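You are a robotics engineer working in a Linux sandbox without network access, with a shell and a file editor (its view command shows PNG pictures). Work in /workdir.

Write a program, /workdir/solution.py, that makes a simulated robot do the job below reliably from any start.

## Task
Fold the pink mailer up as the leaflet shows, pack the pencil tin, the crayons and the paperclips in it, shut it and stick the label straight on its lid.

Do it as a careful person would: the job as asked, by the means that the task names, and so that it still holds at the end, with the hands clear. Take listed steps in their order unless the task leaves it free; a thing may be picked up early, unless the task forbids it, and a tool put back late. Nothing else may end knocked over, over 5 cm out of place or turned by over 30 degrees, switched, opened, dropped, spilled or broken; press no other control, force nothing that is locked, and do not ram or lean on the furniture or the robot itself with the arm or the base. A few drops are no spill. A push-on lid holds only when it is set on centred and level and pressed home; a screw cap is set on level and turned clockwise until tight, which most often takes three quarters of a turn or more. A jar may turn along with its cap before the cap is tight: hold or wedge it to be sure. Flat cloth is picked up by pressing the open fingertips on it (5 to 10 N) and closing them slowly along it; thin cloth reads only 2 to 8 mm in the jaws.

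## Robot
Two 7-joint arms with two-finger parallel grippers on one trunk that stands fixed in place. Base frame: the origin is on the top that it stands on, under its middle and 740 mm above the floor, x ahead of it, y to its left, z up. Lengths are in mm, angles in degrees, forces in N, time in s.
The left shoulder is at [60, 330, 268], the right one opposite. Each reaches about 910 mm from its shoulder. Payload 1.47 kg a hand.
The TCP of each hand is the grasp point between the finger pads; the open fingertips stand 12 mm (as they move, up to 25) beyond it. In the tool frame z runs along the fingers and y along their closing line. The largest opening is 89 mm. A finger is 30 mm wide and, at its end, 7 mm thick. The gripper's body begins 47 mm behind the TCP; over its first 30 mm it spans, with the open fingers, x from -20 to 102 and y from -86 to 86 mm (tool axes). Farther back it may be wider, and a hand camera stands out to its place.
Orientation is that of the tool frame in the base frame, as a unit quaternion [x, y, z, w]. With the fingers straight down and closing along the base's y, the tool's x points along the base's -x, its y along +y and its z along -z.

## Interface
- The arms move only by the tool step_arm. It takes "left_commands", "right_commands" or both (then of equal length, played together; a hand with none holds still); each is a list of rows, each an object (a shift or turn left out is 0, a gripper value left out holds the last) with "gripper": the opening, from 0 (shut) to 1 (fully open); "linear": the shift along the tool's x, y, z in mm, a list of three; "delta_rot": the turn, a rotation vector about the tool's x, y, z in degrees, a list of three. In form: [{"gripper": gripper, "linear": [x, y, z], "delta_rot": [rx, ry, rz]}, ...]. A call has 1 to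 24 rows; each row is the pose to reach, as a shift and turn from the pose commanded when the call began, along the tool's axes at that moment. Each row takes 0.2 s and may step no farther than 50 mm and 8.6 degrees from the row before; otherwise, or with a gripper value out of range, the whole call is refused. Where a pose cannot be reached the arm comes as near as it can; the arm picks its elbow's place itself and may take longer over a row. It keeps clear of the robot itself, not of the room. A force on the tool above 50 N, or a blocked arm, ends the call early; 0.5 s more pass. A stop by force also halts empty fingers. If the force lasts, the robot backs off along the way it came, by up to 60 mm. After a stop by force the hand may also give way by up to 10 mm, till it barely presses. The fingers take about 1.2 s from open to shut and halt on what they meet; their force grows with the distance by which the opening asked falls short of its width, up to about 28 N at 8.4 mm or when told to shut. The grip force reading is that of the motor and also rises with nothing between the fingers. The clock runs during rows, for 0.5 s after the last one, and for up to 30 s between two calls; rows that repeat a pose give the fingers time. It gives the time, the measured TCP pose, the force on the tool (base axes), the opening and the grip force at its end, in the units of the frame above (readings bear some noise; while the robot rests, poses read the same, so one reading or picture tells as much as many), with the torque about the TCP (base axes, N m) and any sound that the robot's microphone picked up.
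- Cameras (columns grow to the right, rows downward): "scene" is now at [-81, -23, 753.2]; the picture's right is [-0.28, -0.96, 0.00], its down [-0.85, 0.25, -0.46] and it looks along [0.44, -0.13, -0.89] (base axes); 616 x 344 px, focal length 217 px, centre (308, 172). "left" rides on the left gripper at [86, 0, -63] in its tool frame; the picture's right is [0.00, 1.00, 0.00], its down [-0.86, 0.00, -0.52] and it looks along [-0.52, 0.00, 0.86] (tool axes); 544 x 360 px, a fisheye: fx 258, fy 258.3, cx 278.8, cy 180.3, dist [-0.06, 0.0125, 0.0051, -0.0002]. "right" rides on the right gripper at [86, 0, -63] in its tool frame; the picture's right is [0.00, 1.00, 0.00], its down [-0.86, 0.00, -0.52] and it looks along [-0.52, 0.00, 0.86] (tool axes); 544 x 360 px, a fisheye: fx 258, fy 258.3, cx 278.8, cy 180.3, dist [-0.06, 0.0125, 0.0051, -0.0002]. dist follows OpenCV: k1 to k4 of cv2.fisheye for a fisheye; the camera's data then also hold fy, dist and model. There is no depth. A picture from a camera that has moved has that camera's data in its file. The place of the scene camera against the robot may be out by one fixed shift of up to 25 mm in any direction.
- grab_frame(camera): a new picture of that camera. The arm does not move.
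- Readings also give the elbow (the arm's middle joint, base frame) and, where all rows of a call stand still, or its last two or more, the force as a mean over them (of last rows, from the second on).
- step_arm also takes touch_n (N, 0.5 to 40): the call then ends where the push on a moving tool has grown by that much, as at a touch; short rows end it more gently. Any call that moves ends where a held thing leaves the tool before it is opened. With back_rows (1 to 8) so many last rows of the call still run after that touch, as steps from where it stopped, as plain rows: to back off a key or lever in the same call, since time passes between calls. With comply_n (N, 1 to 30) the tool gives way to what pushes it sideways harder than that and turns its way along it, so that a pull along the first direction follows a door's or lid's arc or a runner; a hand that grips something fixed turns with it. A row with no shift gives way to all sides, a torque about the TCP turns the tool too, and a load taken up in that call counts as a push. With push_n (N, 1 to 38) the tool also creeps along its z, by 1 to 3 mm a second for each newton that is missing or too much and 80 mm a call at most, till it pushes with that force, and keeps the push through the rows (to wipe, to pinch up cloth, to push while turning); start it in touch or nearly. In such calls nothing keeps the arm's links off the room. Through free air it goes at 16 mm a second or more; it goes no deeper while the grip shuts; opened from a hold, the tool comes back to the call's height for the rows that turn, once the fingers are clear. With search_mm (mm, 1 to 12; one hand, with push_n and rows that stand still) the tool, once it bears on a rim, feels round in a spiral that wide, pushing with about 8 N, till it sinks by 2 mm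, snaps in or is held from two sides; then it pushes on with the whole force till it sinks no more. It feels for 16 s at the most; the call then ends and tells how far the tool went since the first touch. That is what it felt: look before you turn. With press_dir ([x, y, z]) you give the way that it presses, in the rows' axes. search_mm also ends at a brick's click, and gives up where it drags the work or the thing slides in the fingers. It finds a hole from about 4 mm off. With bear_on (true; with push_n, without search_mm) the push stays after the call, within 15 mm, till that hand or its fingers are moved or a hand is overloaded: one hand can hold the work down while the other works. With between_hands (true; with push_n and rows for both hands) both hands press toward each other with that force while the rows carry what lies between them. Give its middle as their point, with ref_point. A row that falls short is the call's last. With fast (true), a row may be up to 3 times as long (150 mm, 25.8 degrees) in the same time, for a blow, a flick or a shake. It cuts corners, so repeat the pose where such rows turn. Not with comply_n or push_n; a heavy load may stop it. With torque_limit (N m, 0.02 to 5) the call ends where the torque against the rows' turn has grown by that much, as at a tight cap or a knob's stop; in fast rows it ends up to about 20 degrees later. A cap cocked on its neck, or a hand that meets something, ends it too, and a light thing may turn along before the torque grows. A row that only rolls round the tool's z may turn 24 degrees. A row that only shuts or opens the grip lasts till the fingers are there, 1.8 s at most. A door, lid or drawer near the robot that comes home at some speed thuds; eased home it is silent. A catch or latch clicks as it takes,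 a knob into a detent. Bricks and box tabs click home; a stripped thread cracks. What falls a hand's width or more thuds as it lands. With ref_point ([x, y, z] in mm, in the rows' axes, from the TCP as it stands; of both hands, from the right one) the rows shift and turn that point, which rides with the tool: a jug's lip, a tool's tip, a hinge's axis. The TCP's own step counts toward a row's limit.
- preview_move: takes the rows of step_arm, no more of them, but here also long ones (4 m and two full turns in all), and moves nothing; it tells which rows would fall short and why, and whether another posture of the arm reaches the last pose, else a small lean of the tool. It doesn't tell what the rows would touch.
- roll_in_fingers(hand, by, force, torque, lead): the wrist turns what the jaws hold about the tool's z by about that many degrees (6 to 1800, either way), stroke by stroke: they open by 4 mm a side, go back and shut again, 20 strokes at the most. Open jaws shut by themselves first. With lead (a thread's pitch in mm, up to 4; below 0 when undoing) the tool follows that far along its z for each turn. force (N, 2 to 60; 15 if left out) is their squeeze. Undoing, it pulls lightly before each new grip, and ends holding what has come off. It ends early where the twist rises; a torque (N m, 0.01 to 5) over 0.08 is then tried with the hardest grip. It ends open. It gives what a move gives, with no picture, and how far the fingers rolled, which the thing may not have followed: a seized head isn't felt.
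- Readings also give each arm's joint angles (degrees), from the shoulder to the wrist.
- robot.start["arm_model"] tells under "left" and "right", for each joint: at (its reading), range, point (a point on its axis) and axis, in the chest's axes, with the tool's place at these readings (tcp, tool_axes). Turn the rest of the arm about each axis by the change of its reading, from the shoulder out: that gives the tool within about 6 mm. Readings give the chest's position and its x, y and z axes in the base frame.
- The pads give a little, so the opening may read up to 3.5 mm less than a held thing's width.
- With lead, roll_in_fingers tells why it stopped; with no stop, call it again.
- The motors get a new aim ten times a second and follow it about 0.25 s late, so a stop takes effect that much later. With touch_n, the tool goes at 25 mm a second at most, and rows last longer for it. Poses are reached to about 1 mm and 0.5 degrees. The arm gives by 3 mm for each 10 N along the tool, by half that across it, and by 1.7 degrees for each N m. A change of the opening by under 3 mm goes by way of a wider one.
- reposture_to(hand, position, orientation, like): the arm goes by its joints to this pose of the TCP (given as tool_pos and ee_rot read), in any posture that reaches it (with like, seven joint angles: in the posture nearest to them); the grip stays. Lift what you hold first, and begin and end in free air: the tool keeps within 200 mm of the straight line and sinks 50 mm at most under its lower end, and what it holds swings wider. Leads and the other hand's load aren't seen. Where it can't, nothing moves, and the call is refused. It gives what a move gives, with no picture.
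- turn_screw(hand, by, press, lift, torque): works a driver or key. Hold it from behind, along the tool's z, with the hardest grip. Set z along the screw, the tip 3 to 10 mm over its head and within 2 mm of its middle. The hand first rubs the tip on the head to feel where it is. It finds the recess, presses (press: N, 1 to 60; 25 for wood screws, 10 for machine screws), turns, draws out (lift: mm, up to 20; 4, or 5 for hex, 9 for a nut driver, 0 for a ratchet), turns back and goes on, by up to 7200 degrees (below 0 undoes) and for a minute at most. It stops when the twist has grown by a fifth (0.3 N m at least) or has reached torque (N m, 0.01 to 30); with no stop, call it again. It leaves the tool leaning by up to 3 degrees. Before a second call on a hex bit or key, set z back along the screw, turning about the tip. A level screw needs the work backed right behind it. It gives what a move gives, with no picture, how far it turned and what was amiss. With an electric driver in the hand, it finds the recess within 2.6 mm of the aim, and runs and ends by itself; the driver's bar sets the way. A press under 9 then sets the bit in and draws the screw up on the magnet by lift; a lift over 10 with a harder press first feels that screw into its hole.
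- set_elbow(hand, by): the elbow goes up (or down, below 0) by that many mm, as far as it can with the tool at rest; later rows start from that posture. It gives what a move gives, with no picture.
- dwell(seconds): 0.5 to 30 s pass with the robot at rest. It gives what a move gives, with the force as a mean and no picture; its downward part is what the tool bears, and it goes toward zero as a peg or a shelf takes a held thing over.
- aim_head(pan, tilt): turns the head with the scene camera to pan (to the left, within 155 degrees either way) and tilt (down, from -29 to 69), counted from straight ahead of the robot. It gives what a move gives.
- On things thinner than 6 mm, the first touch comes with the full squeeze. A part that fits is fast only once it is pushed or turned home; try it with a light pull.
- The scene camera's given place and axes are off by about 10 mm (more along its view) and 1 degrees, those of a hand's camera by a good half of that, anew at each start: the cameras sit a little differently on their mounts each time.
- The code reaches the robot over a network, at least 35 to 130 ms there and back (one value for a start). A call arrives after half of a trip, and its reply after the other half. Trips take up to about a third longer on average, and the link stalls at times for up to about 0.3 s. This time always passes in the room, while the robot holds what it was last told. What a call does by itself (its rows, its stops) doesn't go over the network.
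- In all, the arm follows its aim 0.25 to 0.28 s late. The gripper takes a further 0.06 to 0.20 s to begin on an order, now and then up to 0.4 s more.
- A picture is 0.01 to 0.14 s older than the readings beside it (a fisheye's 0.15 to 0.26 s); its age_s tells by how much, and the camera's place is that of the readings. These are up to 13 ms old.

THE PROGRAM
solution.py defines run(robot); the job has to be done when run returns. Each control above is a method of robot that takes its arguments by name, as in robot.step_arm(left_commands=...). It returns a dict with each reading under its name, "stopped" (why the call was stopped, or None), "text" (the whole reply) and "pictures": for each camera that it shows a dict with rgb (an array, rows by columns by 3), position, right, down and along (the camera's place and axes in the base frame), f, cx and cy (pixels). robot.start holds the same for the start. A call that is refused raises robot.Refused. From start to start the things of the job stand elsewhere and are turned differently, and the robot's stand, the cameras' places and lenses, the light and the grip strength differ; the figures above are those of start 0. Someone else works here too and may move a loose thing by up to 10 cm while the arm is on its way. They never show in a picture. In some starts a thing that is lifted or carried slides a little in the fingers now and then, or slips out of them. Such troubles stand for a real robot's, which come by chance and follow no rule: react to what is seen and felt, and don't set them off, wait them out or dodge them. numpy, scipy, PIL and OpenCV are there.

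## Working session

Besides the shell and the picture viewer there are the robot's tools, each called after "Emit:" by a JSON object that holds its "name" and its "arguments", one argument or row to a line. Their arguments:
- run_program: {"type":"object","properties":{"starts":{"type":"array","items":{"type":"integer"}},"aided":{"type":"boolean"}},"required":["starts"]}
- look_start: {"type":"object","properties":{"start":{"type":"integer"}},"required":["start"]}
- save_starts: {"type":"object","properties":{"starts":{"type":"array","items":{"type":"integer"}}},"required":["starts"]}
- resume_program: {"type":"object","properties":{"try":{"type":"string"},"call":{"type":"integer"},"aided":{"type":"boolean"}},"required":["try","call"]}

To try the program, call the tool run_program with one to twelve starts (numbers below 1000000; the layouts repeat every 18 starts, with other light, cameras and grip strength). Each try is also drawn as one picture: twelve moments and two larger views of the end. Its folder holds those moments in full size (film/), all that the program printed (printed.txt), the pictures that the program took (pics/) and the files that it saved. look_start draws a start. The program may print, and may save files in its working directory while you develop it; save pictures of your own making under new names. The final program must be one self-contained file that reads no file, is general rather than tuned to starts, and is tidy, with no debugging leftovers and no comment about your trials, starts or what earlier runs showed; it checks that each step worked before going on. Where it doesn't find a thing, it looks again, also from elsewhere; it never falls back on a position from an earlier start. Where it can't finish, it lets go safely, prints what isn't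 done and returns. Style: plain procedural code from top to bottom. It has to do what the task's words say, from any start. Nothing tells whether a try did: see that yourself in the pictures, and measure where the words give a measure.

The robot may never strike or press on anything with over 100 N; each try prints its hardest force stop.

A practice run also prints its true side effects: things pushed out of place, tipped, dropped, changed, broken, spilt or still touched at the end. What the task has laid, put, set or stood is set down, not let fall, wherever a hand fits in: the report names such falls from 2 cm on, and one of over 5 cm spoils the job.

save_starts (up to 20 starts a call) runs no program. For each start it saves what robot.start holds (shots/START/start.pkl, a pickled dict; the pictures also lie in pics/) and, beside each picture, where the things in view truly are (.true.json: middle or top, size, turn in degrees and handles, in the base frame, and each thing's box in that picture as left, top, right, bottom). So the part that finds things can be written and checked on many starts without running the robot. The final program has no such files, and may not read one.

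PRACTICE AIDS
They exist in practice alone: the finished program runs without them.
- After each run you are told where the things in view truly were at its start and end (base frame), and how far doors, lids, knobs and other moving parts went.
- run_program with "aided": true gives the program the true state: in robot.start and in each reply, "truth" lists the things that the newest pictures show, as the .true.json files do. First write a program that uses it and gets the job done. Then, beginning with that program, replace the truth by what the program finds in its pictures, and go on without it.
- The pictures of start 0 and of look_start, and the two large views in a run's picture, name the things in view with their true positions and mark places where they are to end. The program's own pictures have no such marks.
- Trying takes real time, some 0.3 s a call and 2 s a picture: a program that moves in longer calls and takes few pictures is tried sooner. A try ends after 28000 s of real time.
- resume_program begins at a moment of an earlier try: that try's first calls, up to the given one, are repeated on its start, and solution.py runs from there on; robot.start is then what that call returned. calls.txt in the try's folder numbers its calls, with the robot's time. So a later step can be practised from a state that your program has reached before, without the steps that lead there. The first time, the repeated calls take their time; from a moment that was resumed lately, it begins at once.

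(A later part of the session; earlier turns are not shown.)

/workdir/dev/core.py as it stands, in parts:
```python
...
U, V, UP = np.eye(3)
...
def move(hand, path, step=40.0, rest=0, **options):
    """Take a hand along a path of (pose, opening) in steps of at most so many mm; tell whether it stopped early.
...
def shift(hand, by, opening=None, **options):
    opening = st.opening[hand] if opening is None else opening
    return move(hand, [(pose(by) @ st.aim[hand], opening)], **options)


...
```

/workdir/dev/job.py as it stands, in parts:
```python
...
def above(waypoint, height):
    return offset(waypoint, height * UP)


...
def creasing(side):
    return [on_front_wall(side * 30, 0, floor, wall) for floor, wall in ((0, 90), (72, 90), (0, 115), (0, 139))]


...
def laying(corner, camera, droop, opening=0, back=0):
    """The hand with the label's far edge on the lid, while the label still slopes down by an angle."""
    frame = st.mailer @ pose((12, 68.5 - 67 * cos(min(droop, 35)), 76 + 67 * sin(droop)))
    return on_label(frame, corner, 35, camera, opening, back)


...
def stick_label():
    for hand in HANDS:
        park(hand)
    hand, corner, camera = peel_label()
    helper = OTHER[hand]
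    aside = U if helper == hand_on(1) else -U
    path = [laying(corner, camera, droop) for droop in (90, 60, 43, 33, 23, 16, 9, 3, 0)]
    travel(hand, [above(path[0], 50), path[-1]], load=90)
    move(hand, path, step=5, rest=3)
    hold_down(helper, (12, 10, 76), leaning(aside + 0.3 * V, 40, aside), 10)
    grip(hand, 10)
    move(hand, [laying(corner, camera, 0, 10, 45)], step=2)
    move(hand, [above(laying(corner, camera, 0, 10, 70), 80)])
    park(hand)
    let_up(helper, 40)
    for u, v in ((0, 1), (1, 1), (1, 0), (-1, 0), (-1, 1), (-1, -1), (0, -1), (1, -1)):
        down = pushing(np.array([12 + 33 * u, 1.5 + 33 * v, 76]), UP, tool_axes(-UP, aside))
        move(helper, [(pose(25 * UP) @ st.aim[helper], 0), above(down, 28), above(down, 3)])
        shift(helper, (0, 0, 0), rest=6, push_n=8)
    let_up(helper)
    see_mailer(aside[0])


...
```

```bash
cd /workdir && cat dev/fake.py && sed -i 's/((0, 90), (72, 90), (0, 115), (0, 139))/((0, 90), (72, 90), (0, 112))/' dev/job.py && ./b core see job && ./f 0 3 4 5 7 9
```

```text
import sys,pickle,numpy as np,os,time
sys.path.insert(0,'/workdir/dev'); from env import truth,S
os.makedirs(f'/tmp/fk{os.getpid()}',exist_ok=True); os.chdir(f'/tmp/fk{os.getpid()}')
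from scipy.spatial.transform import Rotation
st=S.st; OUT=[]
def where():
    f=sys._getframe(2); n=[]
    while f and len(n)<2:
        if f.f_code.co_name not in('f','move','shift','travel','reposture','overbend','<genexpr>','let_up','grip','step_arm','reposture_to','tv'): n.append(f.f_code.co_name+':'+str(f.f_lineno))
        f=f.f_back
    return n[0] if n[0].split(':')[0] not in('hold_down','see_mailer','park','reach_flap','take_front_wall') else n[0].split(':')[0]+'<'+n[1]
class Fake:
    class Refused(Exception): pass
    def __init__(s,n):
        s.start=pickle.load(open(f'/workdir/shots/{n}/start.pkl','rb')); s.r={k:v for k,v in s.start.items() if k not in('pictures','arm_model')}; s.low={}
    def put(s,h,T,q):
        d=T[:3,3]-s.r[h+'_tool_pos']; s.r=dict(s.r)
        if np.linalg.norm(d)>.01: s.r[h+'_contact_force']=(-14*d/np.linalg.norm(d)*('peel' not in where())).tolist()
        q,miss=S.inverse(h,T,np.array([q]),10)
        s.r[h+'_tool_pos']=T[:3,3].tolist(); s.r[h+'_ee_rot']=Rotation.from_matrix(T[:3,:3]).as_quat().tolist(); s.r[h+'_joint angles']=q[0].round(1).tolist()
        st.reading=s.r; b=S.limb_balls(h,q); w=where()
        for k,g in (('miss',25-5*miss[0]),('arm',S.room(b,[(S.pose((0,0,9000)),0,0)],S.OTHER[h])[0]),('robot',S.room((b[0][:,2:],b[1][2:]),S.robot_blocks())[0]),('feeder',S.room(b,[st.blocks['label']])[0] if 'label' in st.blocks and 'peel' not in w else 99)):
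            if g<s.low.get((k,w,h[0]),12): s.low[k,w,h[0]]=round(g)
    def reposture_to(s,hand,position,orientation,like):
        for q in np.linspace(s.r[hand+'_joint angles'],like,7)[1:-1]:
            p,a=S.forward(hand,q[None])[:2]; s.put(hand,S.pose(p[0],a[0]),q)
            mb=S.mailer_blocks()
            if mb:
                g=S.room(S.limb_balls(hand,q[None]),mb)[0]; k=('box',(lambda:where())(),hand[0])
                if g<s.low.get(k,8): s.low[k]=round(g)
        s.put(hand,S.pose(position,Rotation.from_quat(orientation).as_matrix()),like); s.r['time']+=2.5; return s.r
    def step_arm(s,**kw):
        s.r['heard']='click'*('push_n' in kw)
        for h in S.HANDS:
            if h+'_commands' in kw:
                T0=S.pose(s.r[h+'_tool_pos'],Rotation.from_quat(s.r[h+'_ee_rot']).as_matrix()); last=None
                for c in kw[h+'_commands']:
                    s.r[h+'_width']=max(48 if (lambda:where())().startswith('pack') or s.r[h+'_width']==48 else 3,c['gripper']*89); s.r['time']+=.2
                    if c!=last: s.put(h,T0@S.pose(c['linear'],S.spin(c['delta_rot'])),s.r[h+'_joint angles'])
                    last=c
                if 'push_n' in kw: s.r[h+'_contact_force']=[0,0,kw['push_n']]
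        s.r['time']+=.6
        return s.r
    def dwell(s,seconds): s.r['time']+=seconds; return s.r
    def aim_head(s,**k): return s.r
_tv=S.travel
def tv(hand,path,load=20.):
    q,m=S.rate_postures(hand,path,load/500)
    if m[0]<18 or (q[0,5]<0 and abs(q[0,4])>90): OUT.append(f"{(lambda:where())()}{hand[0].upper()}={m[0]:.0f}{'f'*int(q[0,5]<0)}")
    return _tv(hand,path,load)
S.travel=tv; S.D=lambda t:OUT.append(t) if t.startswith(('choose','plan_p')) else None; S.look=lambda *c:[]; S.FIT+= [1]
S.fit_outline=lambda v,m,g,*a:(S.FIT.append(1),(np.array(g),1))[1]
def spot(name,views,calibrate=False):
    t=T['pink mailer' if name=='mailer' else name]; F=S.flat_pose(*t['centre'][:2],t['yaw'])
    if name=='mailer': st.mailer=F; return True
    if name in st.places and name not in st.blocks: F=st.mailer
    c=np.vstack(sum(S.FEEDER.values(),[]) if name=='label' else S.cuboid(*S.GOODS[name][1])); st.places[name]=F; st.blocks[name]=F@S.pose((c.max(0)+c.min(0))/2),np.ptp(c,axis=0)/2,0
    return True
S.spot=spot; _th=S.tip_height; S.tip_height=lambda h:min(_th(h),75)
if __name__=='__main__':
    for n in map(int,sys.argv[1:]):
        T=truth(n); OUT.clear(); e={8:378,16:378,15:640}.get(n,426); S.find_table=lambda v:np.array([[1,0,-e],[-1,0,-250.]])
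        for k,d in (('pencil tin',(250,-650)),('crayons',(60,-620)),('paperclips',(350,-520))):
            if k not in T: T[k]=dict(centre=d,yaw=0); OUT.append('?'+k)
        open('out.txt','w'); r=Fake(n); so=sys.stdout; sys.stdout=open('/dev/null','w'); S.run(r); sys.stdout=so; print(n,' '.join(OUT),'|',' '.join(f'{k[0]}@{k[1]}{k[2].upper()}={v}' for k,v in r.low.items()),'|',' '.join(l.strip() for l in open('out.txt') if 'EXTRA' not in l and 'is folded' not in l)[-700:],flush=True)
20:34:22
                                                                                                                 ^^^^^
                                                                                                                 ^^^^^
                                                                                                                 ^^^^^
                                                                                                                 ^^^^^
                                                                                                                 ^^^^^
                                                                                                                 ^^^^^
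    S.travel=tv; S.D=lambda t:OUT.append(t) if t.startswith(('choose','plan_p')) else None; S.look=lambda *c:[]; S.FIT+= [1]
    S.travel=tv; S.D=lambda t:OUT.append(t) if t.startswith(('choose','plan_p')) else None; S.look=lambda *c:[]; S.FIT+= [1]
    S.travel=tv; S.D=lambda t:OUT.append(t) if t.startswith(('choose','plan_p')) else None; S.look=lambda *c:[]; S.FIT+= [1]
    S.travel=tv; S.D=lambda t:OUT.append(t) if t.startswith(('choose','plan_p')) else None; S.look=lambda *c:[]; S.FIT+= [1]
    S.travel=tv; S.D=lambda t:OUT.append(t) if t.startswith(('choose','plan_p')) else None; S.look=lambda *c:[]; S.FIT+= [1]
    S.travel=tv; S.D=lambda t:OUT.append(t) if t.startswith(('choose','plan_p')) else None; S.look=lambda *c:[]; S.FIT+= [1]
  File "/workdir/dev/fake.py", line 51, in <module>
  File "/workdir/dev/fake.py", line 51, in <module>
  File "/workdir/dev/fake.py", line 51, in <module>
  File "/workdir/dev/fake.py", line 51, in <module>
  File "/workdir/dev/fake.py", line 51, in <module>
  File "/workdir/dev/fake.py", line 51, in <module>
AttributeError: module 'solution' has no attribute 'FIT'
AttributeError: module 'solution' has no attribute 'FIT'
AttributeError: module 'solution' has no attribute 'FIT'
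AttributeError: module 'solution' has no attribute 'FIT'
AttributeError: module 'solution' has no attribute 'FIT'
AttributeError: module 'solution' has no attribute 'FIT'
Traceback (most recent call last):
Traceback (most recent call last):
Traceback (most recent call last):
Traceback (most recent call last):
Traceback (most recent call last):
Traceback (most recent call last):
```

```bash
cd /workdir && ./b core see job dbg && ./f 0 3 4 5 7 9 13 14
```

```text
20:34:28
0 choose_workplace -1 380,-145,95 reach_flap<raise_front_wall:1017R=16 fold_ears:1101L=10 pack:1244R=25f plan_peeling ('left', 1, 24, 1) | miss@break_long_creases:1050R=-2170 miss@break_long_creases:1051R=-2109 box@lower_lid:1329L=-3 miss@stick_label:1440L=-80 miss@park<stick_label:1441L=-80 | end 649 real 23 cpu 23
3 choose_workplace 1 380,175,90 plan_peeling ('left', 1, 24, 1) | miss@break_long_creases:1050L=-1672 miss@break_long_creases:1051L=-6 feeder@break_long_creases:1051L=10 robot@pack:1252L=8 robot@pack:1259L=11 box@lower_lid:1329R=-3 | end 645 real 26 cpu 26
4 choose_workplace 1 380,205,95 reach_flap<raise_front_wall:1017L=17 plan_peeling ('left', 1, 24, 1) | miss@break_long_creases:1050L=-1700 miss@break_long_creases:1051L=-80 robot@break_long_creases:1051L=8 feeder@break_long_creases:1051L=-2 feeder@fold_ears:1103L=12 robot@pack:1251R=0 robot@pack:1252R=2 robot@pack:1253R=7 robot@pack:1256R=5 box@lower_lid:1329R=-3 | end 652 real 23 cpu 24
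5 choose_workplace -1 380,-145,90 hold_down<break_long_creases:1044L=3 fold_ears:1101L=11 fold_ears:1101R=14 plan_peeling ('left', 1, 24, 1) | arm@hold_down<break_long_creases:1044L=-12 arm@break_long_creases:1050R=10 robot@break_long_creases:1050R=-15 robot@break_long_creases:1051R=-15 arm@break_long_creases:1051R=8 box@lower_lid:1329L=-3 miss@stick_label:1440L=-80 miss@park<stick_label:1441L=-80 | end 642 real 23 cpu 24
7 choose_workplace 1 380,160,90 hold_down<break_long_creases:1044R=-2 fold_ears:1101R=16 fold_ears:1101L=17 pack:1244R=25f plan_peeling ('left', 1, 24, 1) | arm@hold_down<break_long_creases:1044R=-17 arm@break_long_creases:1050L=8 robot@break_long_creases:1050L=-11 robot@break_long_creases:1051L=-11 arm@break_long_creases:1051L=6 feeder@fold_ears:1103L=9 box@lower_lid:1329R=-3 | end 663 real 22 cpu 22
9 choose_workplace 1 380,115,95 fold_ears:1101R=12 fold_ears:1101L=11f pack:1244R=19f plan_peeling ('left', 1, 24, 1) | arm@hold_down<break_long_creases:1044R=7 robot@break_long_creases:1050L=-26 robot@break_long_creases:1051L=-26 arm@break_long_creases:1051L=-2 miss@break_long_creases:1051L=-675 miss@leave_front_wall:914L=-675 miss@leave_front_wall:915L=-669 miss@hold_down<break_long_creases:1057L=-610 feeder@fold_ears:1104L=1 feeder@raise_side:1117L=8 feeder@roll_side:1142L=8 robot@pack:1251R=5 box@lower_lid:1329R=-3 | end 669 real 24 cpu 24
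13 choose_workplace 1 380,205,95 hold_down<raise_front_wall:1016R=25f reach_flap<raise_front_wall:1017L=18 plan_peeling ('left', 1, 24, 1) | arm@feel_edge:983L=12 arm@feel_edge:988L=11 arm@prise:1002L=11 miss@break_long_creases:1050L=-1623 miss@break_long_creases:1051L=-9 robot@break_long_creases:1051L=5 feeder@break_long_creases:1051L=0 robot@pack:1251L=8 robot@pack:1252L=-4 robot@pack:1253L=3 robot@pack:1256L=11 box@lower_lid:1329R=-3 | end 663 real 27 cpu 27
14 choose_workplace -1 380,-175,90 hold_down<raise_front_wall:1016L=27f pack:1244R=25f plan_peeling ('left', 1, 24, 1) | miss@break_long_creases:1050R=-1749 miss@break_long_creases:1051R=-120 box@lower_lid:1329L=-3 miss@stick_label:1440L=-81 miss@park<stick_label:1441L=-80 | end 664 real 25 cpu 25
```

```bash
cd /workdir && python - <<'E'
import re
s=open('dev/job.py').read()
s=s.replace("    move(hand, [above(laying(corner, camera, 0, 10, 70), 80)])\n","    shift(hand, 50 * UP)\n")
open('dev/job.py','w').write(s)
E
./b core see job dbg
```

```text
20:36:16
```

Emit:
{"name": "run_program", "arguments": {
  "starts": [0,3,4,14],
  "aided": true
}}

```text
start 0: the program ran to its end; ended at 757 s after 411 calls; force stops 0; side effects: none; picture: runs/059_start0/film.png
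truly, at the start (base frame, mm): pink mailer middle [274.0, -97.0, 2.0], turned 91.0 degrees; pencil tin middle [30.0, -553.0, 8.0], turned -59.0 degrees; pink mailer inside top [270.0, -97.0, 3.0], turned 91.0 degrees; crayons middle [338.0, -481.0, 9.0], turned -88.0 degrees; paperclips middle [189.0, -430.0, 8.0], turned 61.0 degrees; label middle [266.0, 286.0, 75.0], turned 62.0 degrees; pink mailer front wall middle [376.0, -94.0, 2.0], turned to 0.0 degrees (shut 90.0, open 0.0); pink mailer right front ear middle [371.0, 39.0, 2.0], turned to -0.0 degrees (shut 90.0, open 0.0); pink mailer right outer wall middle [271.0, 49.0, 2.0], turned to -0.0 degrees (shut 90.0, open 0.0); pink mailer left front ear middle [378.0, -228.0, 2.0], turned to -0.0 degrees (shut 90.0, open 0.0); pink mailer right wall top middle [270.0, 90.0, 2.0], turned to 0.0 degrees (shut 90.0, open 0.0); pink mailer right inner wall middle [269.0, 130.0, 2.0], turned to 0.0 degrees (shut 90.0, open 0.0); pink mailer left outer wall middle [278.0, -243.0, 2.0], turned to -0.0 degrees (shut 90.0, open 0.0); pink mailer back wall middle [173.0, -100.0, 2.0], turned to -0.0 degrees (shut 90.0, open 0.0); pink mailer right back ear middle [171.0, 34.0, 2.0], turned to 0.0 degrees (shut 90.0, open 0.0); pink mailer left wall top middle [279.0, -284.0, 2.0], turned to 0.0 degrees (shut 90.0, open 0.0)
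truly, at the end (base frame, mm): label middle [266.0, 286.0, 75.0], turned 62.0 degrees; pink mailer right wall top middle [368.0, 53.0, 77.0], turned to 86.9 degrees (shut 90.0, open 0.0); pink mailer right lid wing middle [366.0, 42.0, 46.0], turned to 96.5 degrees (shut 90.0, open 0.0); pink mailer right outer wall middle [369.0, 57.0, 39.0], turned to 89.6 degrees (shut 90.0, open 0.0); pink mailer right inner wall middle [368.0, 50.0, 40.0], turned to 92.6 degrees (shut 90.0, open 0.0); pink mailer lid middle [360.0, -52.0, 74.0], turned to 91.1 degrees (shut 90.0, open 0.0); pink mailer front wall middle [425.0, -56.0, 39.0], turned to 89.3 degrees (shut 90.0, open 0.0); pink mailer back wall middle [297.0, -47.0, 39.0], turned to 91.0 degrees (shut 90.0, open 0.0); pink mailer left wall top middle [353.0, -156.0, 77.0], turned to 86.9 degrees (shut 90.0, open 0.0)
truly, parts that move: pink mailer front wall turns from 90 (shut) to 0 (open) degrees: 0 at the start, 0 to 138.9 on the way, 89.3 at the end; pink mailer right front ear turns from 90 (shut) to 0 (open) degrees: -0 at the start, -6.2 to 150.8 on the way, 89.6 at the end; pink mailer right outer wall turns from 90 (shut) to 0 (open) degrees: -0 at the start, -0.1 to 90.4 on the way, 89.6 at the end; pink mailer left front ear turns from 90 (shut) to 0 (open) degrees: -0 at the start, -6.2 to 152 on the way, 89.6 at the end; pink mailer right wall top turns from 90 (shut) to 0 (open) degrees: 0 at the start, 0 to 87 on the way, 86.9 at the end; pink mailer right inner wall turns from 90 (shut) to 0 (open) degrees: 0 at the start, 0 to 109.4 on the way, 92.6 at the end; pink mailer left outer wall turns from 90 (shut) to 0 (open) degrees: -0 at the start, -0.2 to 94.5 on the way, 89.6 at the end; pink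 mailer back wall turns from 90 (shut) to 0 (open) degrees: -0 at the start, -0 to 148.4 on the way, 91 at the end
Stopped: the lid did not go home. Not done: shutting it, sticking the label on.

start 3: the program ran to its end; ended at 90 s after 53 calls; force stops 0; side effects: none; picture: runs/059_start3/film.png
truly, at the start (base frame, mm): pink mailer middle [314.0, 82.0, 2.0], turned 85.0 degrees; pencil tin middle [-3.0, -163.0, 8.0], turned -160.0 degrees; pink mailer inside top [310.0, 83.0, 3.0], turned 85.0 degrees; crayons middle [171.0, -269.0, 9.0], turned -67.0 degrees; paperclips middle [343.0, -298.0, 8.0], turned -35.0 degrees; pink mailer right front ear middle [426.0, 206.0, 2.0], turned to -0.0 degrees (shut 90.0, open 0.0); pink mailer right outer wall middle [327.0, 228.0, 2.0], turned to -0.0 degrees (shut 90.0, open 0.0); pink mailer right wall top middle [331.0, 268.0, 2.0], turned to 0.0 degrees (shut 90.0, open 0.0); pink mailer front wall middle [415.0, 73.0, 2.0], turned to 0.0 degrees (shut 90.0, open 0.0); pink mailer right inner wall middle [335.0, 308.0, 2.0], turned to 0.0 degrees (shut 90.0, open 0.0); pink mailer right back ear middle [226.0, 225.0, 2.0], turned to 0.0 degrees (shut 90.0, open 0.0); pink mailer left inner wall middle [293.0, -144.0, 2.0], turned to 0.0 degrees (shut 90.0, open 0.0); pink mailer left wall top middle [296.0, -104.0, 2.0], turned to 0.0 degrees (shut 90.0, open 0.0); pink mailer left front ear middle [401.0, -60.0, 2.0], turned to -0.0 degrees (shut 90.0, open 0.0); pink mailer left outer wall middle [300.0, -63.0, 2.0], turned to 0.0 degrees (shut 90.0, open 0.0); pink mailer back wall middle [213.0, 92.0, 2.0], turned to -0.0 degrees (shut 90.0, open 0.0)
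truly, at the end (base frame, mm): pink mailer middle [314.0, 82.0, 2.0], turned 85.0 degrees; pencil tin middle [-3.0, -163.0, 8.0], turned -160.0 degrees; pink mailer inside top [310.0, 83.0, 3.0], turned 85.0 degrees; crayons middle [171.0, -269.0, 9.0], turned -67.0 degrees; paperclips middle [343.0, -298.0, 8.0], turned -35.0 degrees; label middle [97.0, 487.0, 75.0], turned 99.0 degrees
truly, parts that move: pink mailer right front ear turns from 90 (shut) to 0 (open) degrees: -0 at the start, -0 to -0 on the way, -0 at the end; pink mailer right outer wall turns from 90 (shut) to 0 (open) degrees: -0 at the start, -0 to -0 on the way, -0 at the end; pink mailer right wall top turns from 90 (shut) to 0 (open) degrees: 0 at the start, 0 to 0 on the way, 0 at the end; pink mailer front wall turns from 90 (shut) to 0 (open) degrees: 0 at the start, 0 to 0 on the way, 0 at the end; pink mailer right inner wall turns from 90 (shut) to 0 (open) degrees: 0 at the start, 0 to 0 on the way, 0 at the end; pink mailer right back ear turns from 90 (shut) to 0 (open) degrees: 0 at the start, 0 to 0 on the way, 0 at the end; pink mailer left inner wall turns from 90 (shut) to 0 (open) degrees: 0 at the start, 0 to 0 on the way, 0 at the end; pink mailer left wall top turns from 90 (shut) to 0 (open) degrees: 0 at the start, 0 to 0 on the way, 0 at the end
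Stopped: the label could not be found. Not done: finding the things, folding the mailer, packing it, shutting it, sticking the label on.

start 4: the program ran to its end; ended at 286 s after 143 calls; force stops 0; side effects: none; picture: runs/059_start4/film.png
truly, at the start (base frame, mm): pink mailer middle [289.0, 190.0, 2.0], turned 61.0 degrees; pencil tin middle [89.0, -86.0, 8.0], turned 82.0 degrees; pink mailer inside top [285.0, 192.0, 3.0], turned 61.0 degrees; crayons middle [286.0, -124.0, 9.0], turned 153.0 degrees; paperclips middle [244.0, -292.0, 8.0], turned -160.0 degrees; pink mailer left front ear middle [312.0, 24.0, 2.0], turned to -0.0 degrees (shut 90.0, open 0.0); pink mailer front wall middle [377.0, 141.0, 2.0], turned to 0.0 degrees (shut 90.0, open 0.0); pink mailer right inner wall middle [397.0, 389.0, 2.0], turned to 0.0 degrees (shut 90.0, open 0.0); pink mailer right wall top middle [378.0, 354.0, 2.0], turned to 0.0 degrees (shut 90.0, open 0.0); pink mailer left outer wall middle [219.0, 62.0, 2.0], turned to -0.0 degrees (shut 90.0, open 0.0); pink mailer right outer wall middle [358.0, 318.0, 2.0], turned to -0.0 degrees (shut 90.0, open 0.0); pink mailer right front ear middle [441.0, 260.0, 2.0], turned to -0.0 degrees (shut 90.0, open 0.0); pink mailer left wall top middle [199.0, 26.0, 2.0], turned to 0.0 degrees (shut 90.0, open 0.0); pink mailer left inner wall middle [180.0, -9.0, 2.0], turned to 0.0 degrees (shut 90.0, open 0.0); pink mailer right back ear middle [265.0, 355.0, 2.0], turned to 0.0 degrees (shut 90.0, open 0.0); pink mailer left back ear middle [136.0, 120.0, 2.0], turned to 0.0 degrees (shut 90.0, open 0.0)
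truly, at the end (base frame, mm): pink mailer middle [538.0, -45.0, -635.0], turned 135.0 degrees; pencil tin middle [89.0, -86.0, 8.0], turned 82.0 degrees; pink mailer inside top [541.0, -42.0, -633.0], turned 135.0 degrees; crayons middle [286.0, -124.0, 9.0], turned 153.0 degrees; paperclips middle [244.0, -292.0, 8.0], turned -160.0 degrees; label middle [146.0, 538.0, 75.0], turned 68.0 degrees; label feeder middle [115.0, 551.0, 38.0], turned 68.0 degrees
truly, parts that move: pink mailer left front ear turns from 90 (shut) to 0 (open) degrees: -0 at the start, -6.3 to 150.1 on the way, 87 at the end; pink mailer front wall turns from 90 (shut) to 0 (open) degrees: 0 at the start, 0 to 138.9 on the way, 71.2 at the end; pink mailer right inner wall turns from 90 (shut) to 0 (open) degrees: 0 at the start, 0 to 0 on the way, -0 at the end; pink mailer right wall top turns from 90 (shut) to 0 (open) degrees: 0 at the start, 0 to 2.6 on the way, 1.2 at the end; pink mailer left outer wall turns from 90 (shut) to 0 (open) degrees: -0 at the start, -0.9 to 1.5 on the way, -0.9 at the end; pink mailer right outer wall turns from 90 (shut) to 0 (open) degrees: -0 at the start, -0.1 to 1.5 on the way, -0.1 at the end; pink mailer right front ear turns from 90 (shut) to 0 (open) degrees: -0 at the start, -6.3 to -0 on the way, -0.9 at the end; pink mailer left wall top turns from 90 (shut) to 0 (open) degrees: 0 at the start, 0 to 1.7 on the way, 0.1 at the end
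Stopped: fell. Not done: folding the mailer, packing it, shutting it, sticking the label on.

start 14: the program ran to its end; ended at 466 s after 242 calls; force stops 0; side effects: none; picture: runs/059_start14/film.png
truly, at the start (base frame, mm): pink mailer middle [277.0, -150.0, 2.0], turned 108.0 degrees; pencil tin middle [93.0, -507.0, 8.0], turned 59.0 degrees; pink mailer inside top [273.0, -151.0, 3.0], turned 108.0 degrees; crayons middle [209.0, -488.0, 9.0], turned -61.0 degrees; paperclips middle [311.0, -505.0, 8.0], turned 16.0 degrees; label middle [94.0, 139.0, 75.0], turned 76.0 degrees; pink mailer front wall middle [373.0, -118.0, 2.0], turned to 0.0 degrees (shut 90.0, open 0.0); pink mailer right front ear middle [330.0, 8.0, 2.0], turned to -0.0 degrees (shut 90.0, open 0.0); pink mailer left front ear middle [414.0, -246.0, 2.0], turned to -0.0 degrees (shut 90.0, open 0.0); pink mailer right outer wall middle [231.0, -11.0, 2.0], turned to -0.0 degrees (shut 90.0, open 0.0); pink mailer right wall top middle [218.0, 28.0, 2.0], turned to 0.0 degrees (shut 90.0, open 0.0); pink mailer right inner wall middle [206.0, 66.0, 2.0], turned to 0.0 degrees (shut 90.0, open 0.0); pink mailer left outer wall middle [322.0, -289.0, 2.0], turned to -0.0 degrees (shut 90.0, open 0.0)
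truly, at the end (base frame, mm): pink mailer middle [387.0, -178.0, 2.0], turned 88.0 degrees; pencil tin middle [93.0, -507.0, 8.0], turned 59.0 degrees; pink mailer inside top [383.0, -178.0, 3.0], turned 88.0 degrees; crayons middle [209.0, -488.0, 9.0], turned -61.0 degrees; paperclips middle [311.0, -505.0, 8.0], turned 16.0 degrees; label middle [94.0, 139.0, 75.0], turned 76.0 degrees; pink mailer right wall top middle [391.0, -73.0, 78.0], turned to 70.6 degrees (shut 90.0, open 0.0); pink mailer right lid wing middle [318.0, -50.0, 139.0], turned to 1.1 degrees (shut 90.0, open 0.0); pink mailer right inner wall middle [391.0, -79.0, 42.0], turned to 104.7 degrees (shut 90.0, open 0.0); pink mailer right outer wall middle [391.0, -70.0, 39.0], turned to 89.7 degrees (shut 90.0, open 0.0); pink mailer right front ear middle [426.0, -75.0, 38.0], turned to 89.6 degrees (shut 90.0, open 0.0); pink mailer right back ear middle [353.0, -72.0, 40.0], turned to 89.5 degrees (shut 90.0, open 0.0); pink mailer lid middle [312.0, -175.0, 139.0], turned to 0.6 degrees (shut 90.0, open 0.0); pink mailer tuck flap middle [306.0, -175.0, 235.0], turned to 0.7 degrees (shut 90.0, open 0.0); pink mailer front wall middle [451.0, -181.0, 39.0], turned to 89.7 degrees (shut 90.0, open 0.0); pink mailer left lid wing middle [307.0, -301.0, 139.0], turned to 0.1 degrees (shut 90.0, open 0.0)
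truly, parts that move: pink mailer front wall turns from 90 (shut) to 0 (open) degrees: 0 at the start, 0 to 138.6 on the way, 89.7 at the end; pink mailer right front ear turns from 90 (shut) to 0 (open) degrees: -0 at the start, -5.6 to 151.3 on the way, 89.6 at the end; pink mailer left front ear turns from 90 (shut) to 0 (open) degrees: -0 at the start, -5.6 to 150.5 on the way, 86.5 at the end; pink mailer right outer wall turns from 90 (shut) to 0 (open) degrees: -0 at the start, -0.1 to 90.3 on the way, 89.7 at the end; pink mailer right wall top turns from 90 (shut) to 0 (open) degrees: 0 at the start, 0 to 70.6 on the way, 70.6 at the end; pink mailer right inner wall turns from 90 (shut) to 0 (open) degrees: 0 at the start, 0 to 104.8 on the way, 104.7 at the end; pink mailer left outer wall turns from 90 (shut) to 0 (open) degrees: -0 at the start, -0.1 to 79.7 on the way, 41.2 at the end; pink mailer left inner wall turns from 90 (shut) to 0 (open) degrees: 0 at the start, 0 to 20.4 on the way, 8.1 at the end
Stopped: the tabs of a side wall did not click home. Not done: folding the mailer, packing it, shutting it, sticking the label on.
```

```bash
cd /workdir && ./o +1 0
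```

```text
20:53
runs/059_start0
#9 12s spot maile ok q0.98 d(-2,4,0.1)  
#29 45s spot maile ok q0.97 d(-1,1,0.1)  
#29 45s spot crayo ok q0.94 e(-0,0,0) d(-1,1,0.1)  
#29 45s spot paper ok q0.88 e(-0,0,1) d(-1,1,0.1)  
#29 45s spot penci ok q0.97 e(-0,0,1) d(-1,1,0.1)  
#29 45s spot label ok q0.57 e(-0,1,0) d(-1,1,0.1)  
#29 45s choose_workplace -1 380,-145,95 d(-1,1,0.1)  
#32 62s bear_down left d(-1,-0,-0.0)  L[3,1,24]
#37 68s spot maile ok q0.98 d(-1,-1,-0.1)  L[0,0,28]
#47 82s feel_edge right bite25 z2.8 d(-1,-1,-0.1)  L[0,0,29] R[0,-2,4]
#49 88s prise right NO d(-1,-1,-0.1)  L[0,0,29]
#60 102s spot maile ok q0.98 d(-1,0,0.1)  
#60 102s choose_workplace -1 380,-145,95 d(-1,0,0.1)  
#63 111s bear_down left d(-1,0,0.0)  L[3,0,24]
#68 118s spot maile ok q0.97 d(-1,-0,-0.1)  L[0,1,29]
#75 126s feel_edge right bite9 z4.0 d(-1,-0,-0.0) F3 L[1,1,29] R[-2,-13,-0]
#77 132s prise right ok d(-1,0,-0.1) F21 L[2,1,29]
#81 140s raise_front_wall -1 d(-2,1,0.0) F89 R[-0,-0,4]
#83 146s move_to_workplace -1 d(-1,1,-0.5)  R[1,1,3]
#86 153s bear_down left d(-2,1,-0.3)  L[2,1,17] R[-0,0,3]
#88 159s overbend right ok d(-2,44,-0.1) z62 tilt71 F20 B71 L[1,0,22] R[-3,-2,-0]
#95 174s overbend right ok d(-3,-1,0.3) F139 B28 -fe-6 +fe-6 R[0,0,5]
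#99 181s bear_down left d(-3,0,-0.1) F82 -fe-1 +fe-1 L[1,1,8] R[1,0,6]
#107 195s bear_down right d(-3,0,-0.1)  L[0,1,9] R[1,3,22]
#114 200s see_mailer 1 q0.86 <f73 b28 l-1> d(-1,2,-0.2)  R[0,0,29]
#125 220s see_mailer 1 q0.88 <f73 b66 l2> d(-0,1,-0.1) B67 R[0,-0,29]
#129 236s overbend left ok d(-2,-7,-2.5) F79 B148 -be-28 +be-28 L[0,1,14] R[-0,0,28]
#136 246s see_mailer 1 q0.78 <f76 b87 l-0> d(0,1,-0.1) B86 -be-12 R[-0,0,28]
#142 263s overbend left ok d(0,1,-0.2) B75 +be150 L[0,-0,0] R[-0,-0,29]
#146 278s overbend left ok d(0,1,-0.1) F71 +fe151 +be87 L[0,0,0] R[-0,-0,28]
#147 280s fold_ears 1 d(0,1,-0.2) +fe88 R[-0,-0,29]
#150 285s bear_down left d(0,1,-0.2)  L[3,2,22] R[-0,-0,28]
#157 303s overbend right ok d(-0,1,-0.1) -be149 L[2,1,30] R[-0,-0,0]
#161 316s overbend right ok d(0,1,-0.1) -fe152 -be86 L[1,1,30] R[-0,0,0]
#162 318s fold_ears -1 d(0,1,-0.2) -fe88 L[1,1,30]
#167 321s see_mailer -1 q0.72 <f74 b77 l-1> d(-2,1,-0.2)  L[1,1,30]
#175 333s feel_edge right bite4 z0.9 d(-1,1,-0.3)  L[1,1,30] R[-7,0,0]
#177 338s prise right ok d(-1,1,-0.1) -t8 -i12 L[1,1,30]
#180 349s overbend right ok d(-1,1,-0.1) -be110 -o94 -t20 -i25 L[1,1,30] R[-1,0,0]
#181 352s raise_side -1 d(-1,1,-0.3) -be86 -t8 -i13 L[0,1,30]
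#184 360s take_front_wall -1 d(-1,1,-0.1) F89 -o50 L[1,0,30] R[0,2,0]
  #188 posture left [ 33.  -1.  -0. 137.   5.  42.  32.] got [49, -1, -17, 137, 4, 42, 31]
#195 375s feel_edge left bite8 z0.0 d(-3,-1,0.2) B77 L[4,0,1] R[-3,0,0]
#197 381s prise left ok d(-2,-0,-0.0) +t6 +i10 
#200 390s overbend left ok d(-2,-0,0.3) +fe90 +be92 +o90 +t25 +i24 L[1,0,1] R[-1,0,0]
#201 394s raise_side 1 d(-2,-0,0.2) +t11 +i11 
#207 399s see_mailer 1 q0.84 <f90 b74 l5 -o50 -r9 -i9 +o46 +r13 +i11> d(-1,2,0.1) +fe88 +be87 
#210 413s overbend left NO d(-1,1,0.2) B92 -be88 R[0,-0,0]
#211 414s right_lid 1 d(-1,2,0.3) B87 -be86 
  #223 EXTRA {'heard': 'click, click'}
#224 441s roll_side 1 d(-1,2,0.1) +be90 +i92 
  #239 EXTRA {'heard': 'click, click'}
#240 470s roll_side -1 d(-1,2,-0.0) -be90 -o90 -t87 -i92 
#254 484s see_mailer 1 q0.81 <f88 b84 l3> d(-1,2,-0.0) +t87 
#260 494s spot crayo ok q0.91 e(1,1,1) d(-1,2,0.0)  
#272 515s spot crayo ok q0.82 e(-1,-1,0) d(0,2,0.0)  
#272 515s pack crayo at[32.  5. 12.] yaw90 tilt0 d(0,2,0.0)  
#279 525s spot paper ok q0.99 e(-1,1,0) d(0,2,0.1)  
  #285 REFUSED reposture_to it found no way there; nothing moved [ 538. -548.  394.] [ 23. -30. -39. 136.  76.   3. -34.]
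#294 550s spot paper ok q0.81 e(0,-1,1) d(0,2,0.0)  
#294 550s pack paper at[-31.  -1.  11.] yaw90 tilt0 d(0,2,0.0)  
#299 556s spot penci ok q0.93 e(-1,1,0) d(0,2,-0.2)  
  #305 posture right [ 32.   1.   2. 123. -10.  72. -54.] got [8, 1, 26, 122, -10, 71, -53]
#312 580s spot penci ok q0.60 e(2,-13,-1) d(1,0,-1.0)  
#312 580s pack penci at[12. -9. 28.] yaw-0 tilt0 d(1,0,-1.0)  
#319 588s see_mailer 1 q0.81 <f88 b84 l3> d(-1,3,-0.1)  
#322 596s take_front_wall -1 d(-1,0,-0.2)  
#329 605s see_mailer 1 q0.63 <f91 b84 l3> d(0,0,0.3)  
#336 623s overbend left ok d(0,1,0.4) B84 T128 L[-0,-0,3] R[0,1,0]
#339 628s crease_tuck_flap 1 d(0,0,0.3) T74 
#344 648s overbend left ok d(0,1,0.6) B89 L-5 +w165 L[0,-1,0] R[-0,1,0]
#350 656s see_mailer 1 q0.63 <f94 b85 l4 t71 +w96> d(0,1,-0.0) L-1 +w97 
#358 672s take_front_wall 1 d(0,0,0.1)  
#362 688s overbend right ok d(0,0,-0.3) L-5 -w171 L[0,1,-0] R[-0,-1,-0]
#368 697s see_mailer -1 q0.64 <f87 b85 l5 t71 +w93 -w96> d(-3,1,-0.3) L-1 -w100 
#371 704s bear_down right d(-2,2,-0.1) B91 R[-0,1,8]
#393 734s lower_lid 1 d(-3,-3,-0.2) L87 T93 
#397 741s bear_down left d(-2,-3,-0.3) L91 T89 L[0,1,8]
#405 750s see_mailer 1 q0.94 <l85> d(-2,1,0.6)  
Stopped: the lid did not go home. Not done: shutting it, sticking the label on.
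end 757 real 928 cpu 41
```

```bash
cd /workdir && ./o +1 4; ./o +1 3; ./o +8 14
```

```text
20:53
runs/059_start4
#9 14s spot maile ok q0.94 d(-0,8,0.5)  
#29 48s spot maile ok q0.92 d(0,1,0.2)  
#29 48s spot crayo ok q0.93 e(-1,-0,-0) d(0,1,0.2)  
#29 48s spot paper ok q0.91 e(-0,1,-1) d(0,1,0.2)  
#29 48s spot penci ok q0.93 e(0,0,-1) d(0,1,0.2)  
#29 48s spot label NO q0.09 d(0,1,0.2)  
#35 63s spot label ok q0.73 e(1,1,-0) d(0,0,-0.2)  
#35 63s choose_workplace 1 380,205,95 d(0,0,-0.2)  
#39 76s bear_down right d(1,1,0.3)  R[-4,-1,24]
#44 82s spot maile ok q0.86 d(1,1,0.2)  R[-2,-0,30]
#51 91s feel_edge left bite10 z4.0 d(1,1,0.3) F3 L[1,-11,-0] R[-2,-0,30]
#53 97s prise left ok d(1,2,0.3) F20 R[-2,0,29]
#57 105s raise_front_wall 1 d(2,2,0.2) F89 L[1,1,6]
#60 113s move_to_workplace 1 d(3,1,0.0)  L[-0,1,5]
#63 119s bear_down right d(4,1,-0.4)  L[0,0,4] R[-2,2,16]
#65 126s overbend left ok d(4,43,-0.4) z62 tilt70 F21 B70 L[5,-3,2] R[-1,1,21]
#72 140s overbend left ok d(2,-2,1.3) F139 B11 L-3 -fe-6 +fe-6 L[-1,-0,4]
#76 148s bear_down right d(0,1,1.2) F82 -fe-1 +fe-1 L[-1,0,4] R[-1,1,8]
#84 162s bear_down left d(0,1,1.2)  L[-1,3,23] R[-0,1,9]
#91 168s see_mailer -1 q0.78 <f76 b11 l-2> d(-0,1,0.1)  L[-0,0,28]
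#102 189s see_mailer -1 q0.71 <f81 b57 l2> d(-1,-0,-0.2) B60 L1 +t3 L[4,-6,31]
#107 207s overbend right ok d(-2,-7,2.0) B148 -be-28 +be-28 L[3,-5,28] R[-1,3,12]
#115 218s see_mailer -1 q0.75 <f75 b86 l-1> d(0,1,-0.2) B85 +be-11 L[2,-5,29]
#121 236s overbend right ok d(-0,1,-0.2) B75 -be147 L[2,-5,29] R[-0,-0,0]
#125 250s overbend right ok d(-0,2,-0.2) F71 -fe150 -be85 L[2,-4,30] R[-0,0,0]
#126 252s fold_ears -1 d(-0,2,-0.2) -fe87 L[2,-3,30]
#129 258s bear_down right d(-0,2,-0.2)  L[2,-4,29] R[-1,4,20]
  #132 EXTRA {'heard': 'thud, thud'}
#137 278s overbend left NO d(-282,-67,31.6) z-635 tilt133  
Stopped: fell. Not done: folding the mailer, packing it, shutting it, sticking the label on.
end 286 real 359 cpu 21
20:53
runs/059_start3
#9 14s spot maile ok q0.98 d(-2,-1,-0.0)  
#29 47s spot maile ok q0.97 d(1,-0,-0.0)  
#29 47s spot crayo ok q0.88 e(-0,-2,-0) d(1,-0,-0.0)  
#29 47s spot paper ok q0.96 e(0,-1,-0) d(1,-0,-0.0)  
#29 47s spot penci ok q0.98 e(-1,-1,0) d(1,-0,-0.0)  
#29 47s spot label NO q0.07 d(1,-0,-0.0)  
#35 63s spot label NO q0.23 d(0,-0,0.3)  
#41 72s spot label NO q0.06 d(0,-0,0.0)  
#47 79s spot label NO q0.09 d(1,-0,-0.0)  
Stopped: the label could not be found. Not done: finding the things, folding the mailer, packing it, shutting it, sticking the label on.
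end 90 real 98 cpu 20
20:53
runs/059_start14
#33 64s bear_down left d(-1,-0,-0.1)  L[3,-0,23]
#38 70s spot maile ok q0.97 d(-1,-1,-0.1)  L[1,-0,28]
#48 83s feel_edge right bite25 z2.6 d(-1,-0,-0.3)  L[0,-0,28] R[-0,-1,3]
#50 89s prise right NO d(-1,-0,-0.3)  L[1,-0,28]
#64 108s spot maile ok q0.97 d(-1,-0,-0.1)  
#64 108s choose_workplace -1 380,-175,90 d(-1,-0,-0.1)  
#68 118s bear_down left d(-2,-0,-0.1)  L[3,-0,22]
#73 124s spot maile ok q0.98 d(-1,-0,-0.3)  L[1,-0,31]
#80 133s feel_edge right bite9 z3.8 d(-1,0,-0.2) F2 L[2,-0,31] R[-1,-13,-0]
#82 139s prise right ok d(-1,1,-0.3) F20 L[1,-0,31]
#86 148s raise_front_wall -1 d(-1,0,-0.2) F89 R[0,0,4]
#91 159s move_to_workplace -1 d(1,1,0.0)  R[0,1,4]
#94 166s bear_down left d(0,0,0.0)  L[3,2,17] R[-0,0,3]
#96 172s overbend right ok d(0,44,-0.2) z62 tilt71 F20 B71 L[1,1,22] R[0,-2,-1]
#103 187s overbend right ok d(-3,-0,0.4) F139 B28 -fe-6 +fe-6 R[0,0,3]
#107 195s bear_down left d(-1,0,0.1) F82 -fe-1 +fe-1 L[1,1,8] R[0,-0,5]
#115 208s bear_down right d(-1,0,0.1) F80 L[0,1,9] R[1,3,23]
#122 214s see_mailer 1 q0.86 <f73 b29 l-3> d(1,0,0.1)  R[1,1,30]
#133 233s see_mailer 1 q0.84 <f73 b66 l2> d(1,1,0.3) B66 R[-0,1,30]
#137 249s overbend left ok d(-0,-6,-1.7) B148 -be-28 +be-28 L[1,3,13] R[-0,-0,29]
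#144 259s see_mailer 1 q0.77 <f75 b86 l2> d(1,1,0.1) B86 -be-12 R[-0,-0,29]
#150 275s overbend left ok d(1,1,0.1) B75 +be150 L[0,-0,0] R[-0,-0,29]
#154 288s overbend left ok d(0,1,0.1) F71 +fe151 +be86 L[-0,0,0] R[-0,-0,29]
#155 291s fold_ears 1 d(1,1,0.1) +fe87 R[-0,-0,29]
#158 296s bear_down left d(1,1,0.1)  L[3,4,21] R[-0,-1,29]
#165 313s overbend right ok d(1,1,0.1) -be152 L[2,2,30] R[-0,-0,0]
#169 326s overbend right ok d(0,1,0.1) -fe150 -be88 L[1,2,30] R[-0,0,0]
#170 329s fold_ears -1 d(1,1,0.1) -fe87 L[1,2,29]
#175 332s see_mailer -1 q0.77 <f73 b74 l2> d(0,-1,-0.3)  L[1,2,30]
#183 344s feel_edge right bite4 z0.8 d(0,-1,-0.1)  L[1,2,29] R[-4,-0,-0]
#185 349s prise right ok d(0,-1,-0.1) -t10 -i7 L[1,2,30]
#188 359s overbend right ok d(0,-1,-0.2) -o80 -t50 -i19 L[1,1,29] R[-0,-0,1]
#189 362s raise_side -1 d(0,-1,-0.4) -t27 -i8 L[1,2,29]
#192 370s take_front_wall -1 d(0,-1,-0.2) F90 -o42 L[1,1,29] R[-2,-1,0]
#203 384s feel_edge left bite7 z-0.0 d(-1,0,0.0)  L[5,0,0] R[-4,-0,0]
#205 389s prise left ok d(1,1,0.0) +t6 +i12 
#208 399s overbend left ok d(0,0,0.1) +o79 +t37 +i33 L[0,0,1]
#209 402s raise_side 1 d(0,0,-0.0) +t18 +i16 
#215 406s see_mailer 1 q0.81 <f91 b70 l7 -o47 -r14 -i13 +o40 +r15 +i14> d(2,2,0.3)  
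#218 421s overbend left NO d(2,2,0.3) B91 L3 
#219 423s right_lid 1 d(2,2,0.3) B86 
  #226 STOP stopped in row 4 (left hand): the held thing left the tool; the commanded pose is now the measured one
Stopped: the tabs of a side wall did not click home. Not done: folding the mailer, packing it, shutting it, sticking the label on.
end 466 real 579 cpu 24
```

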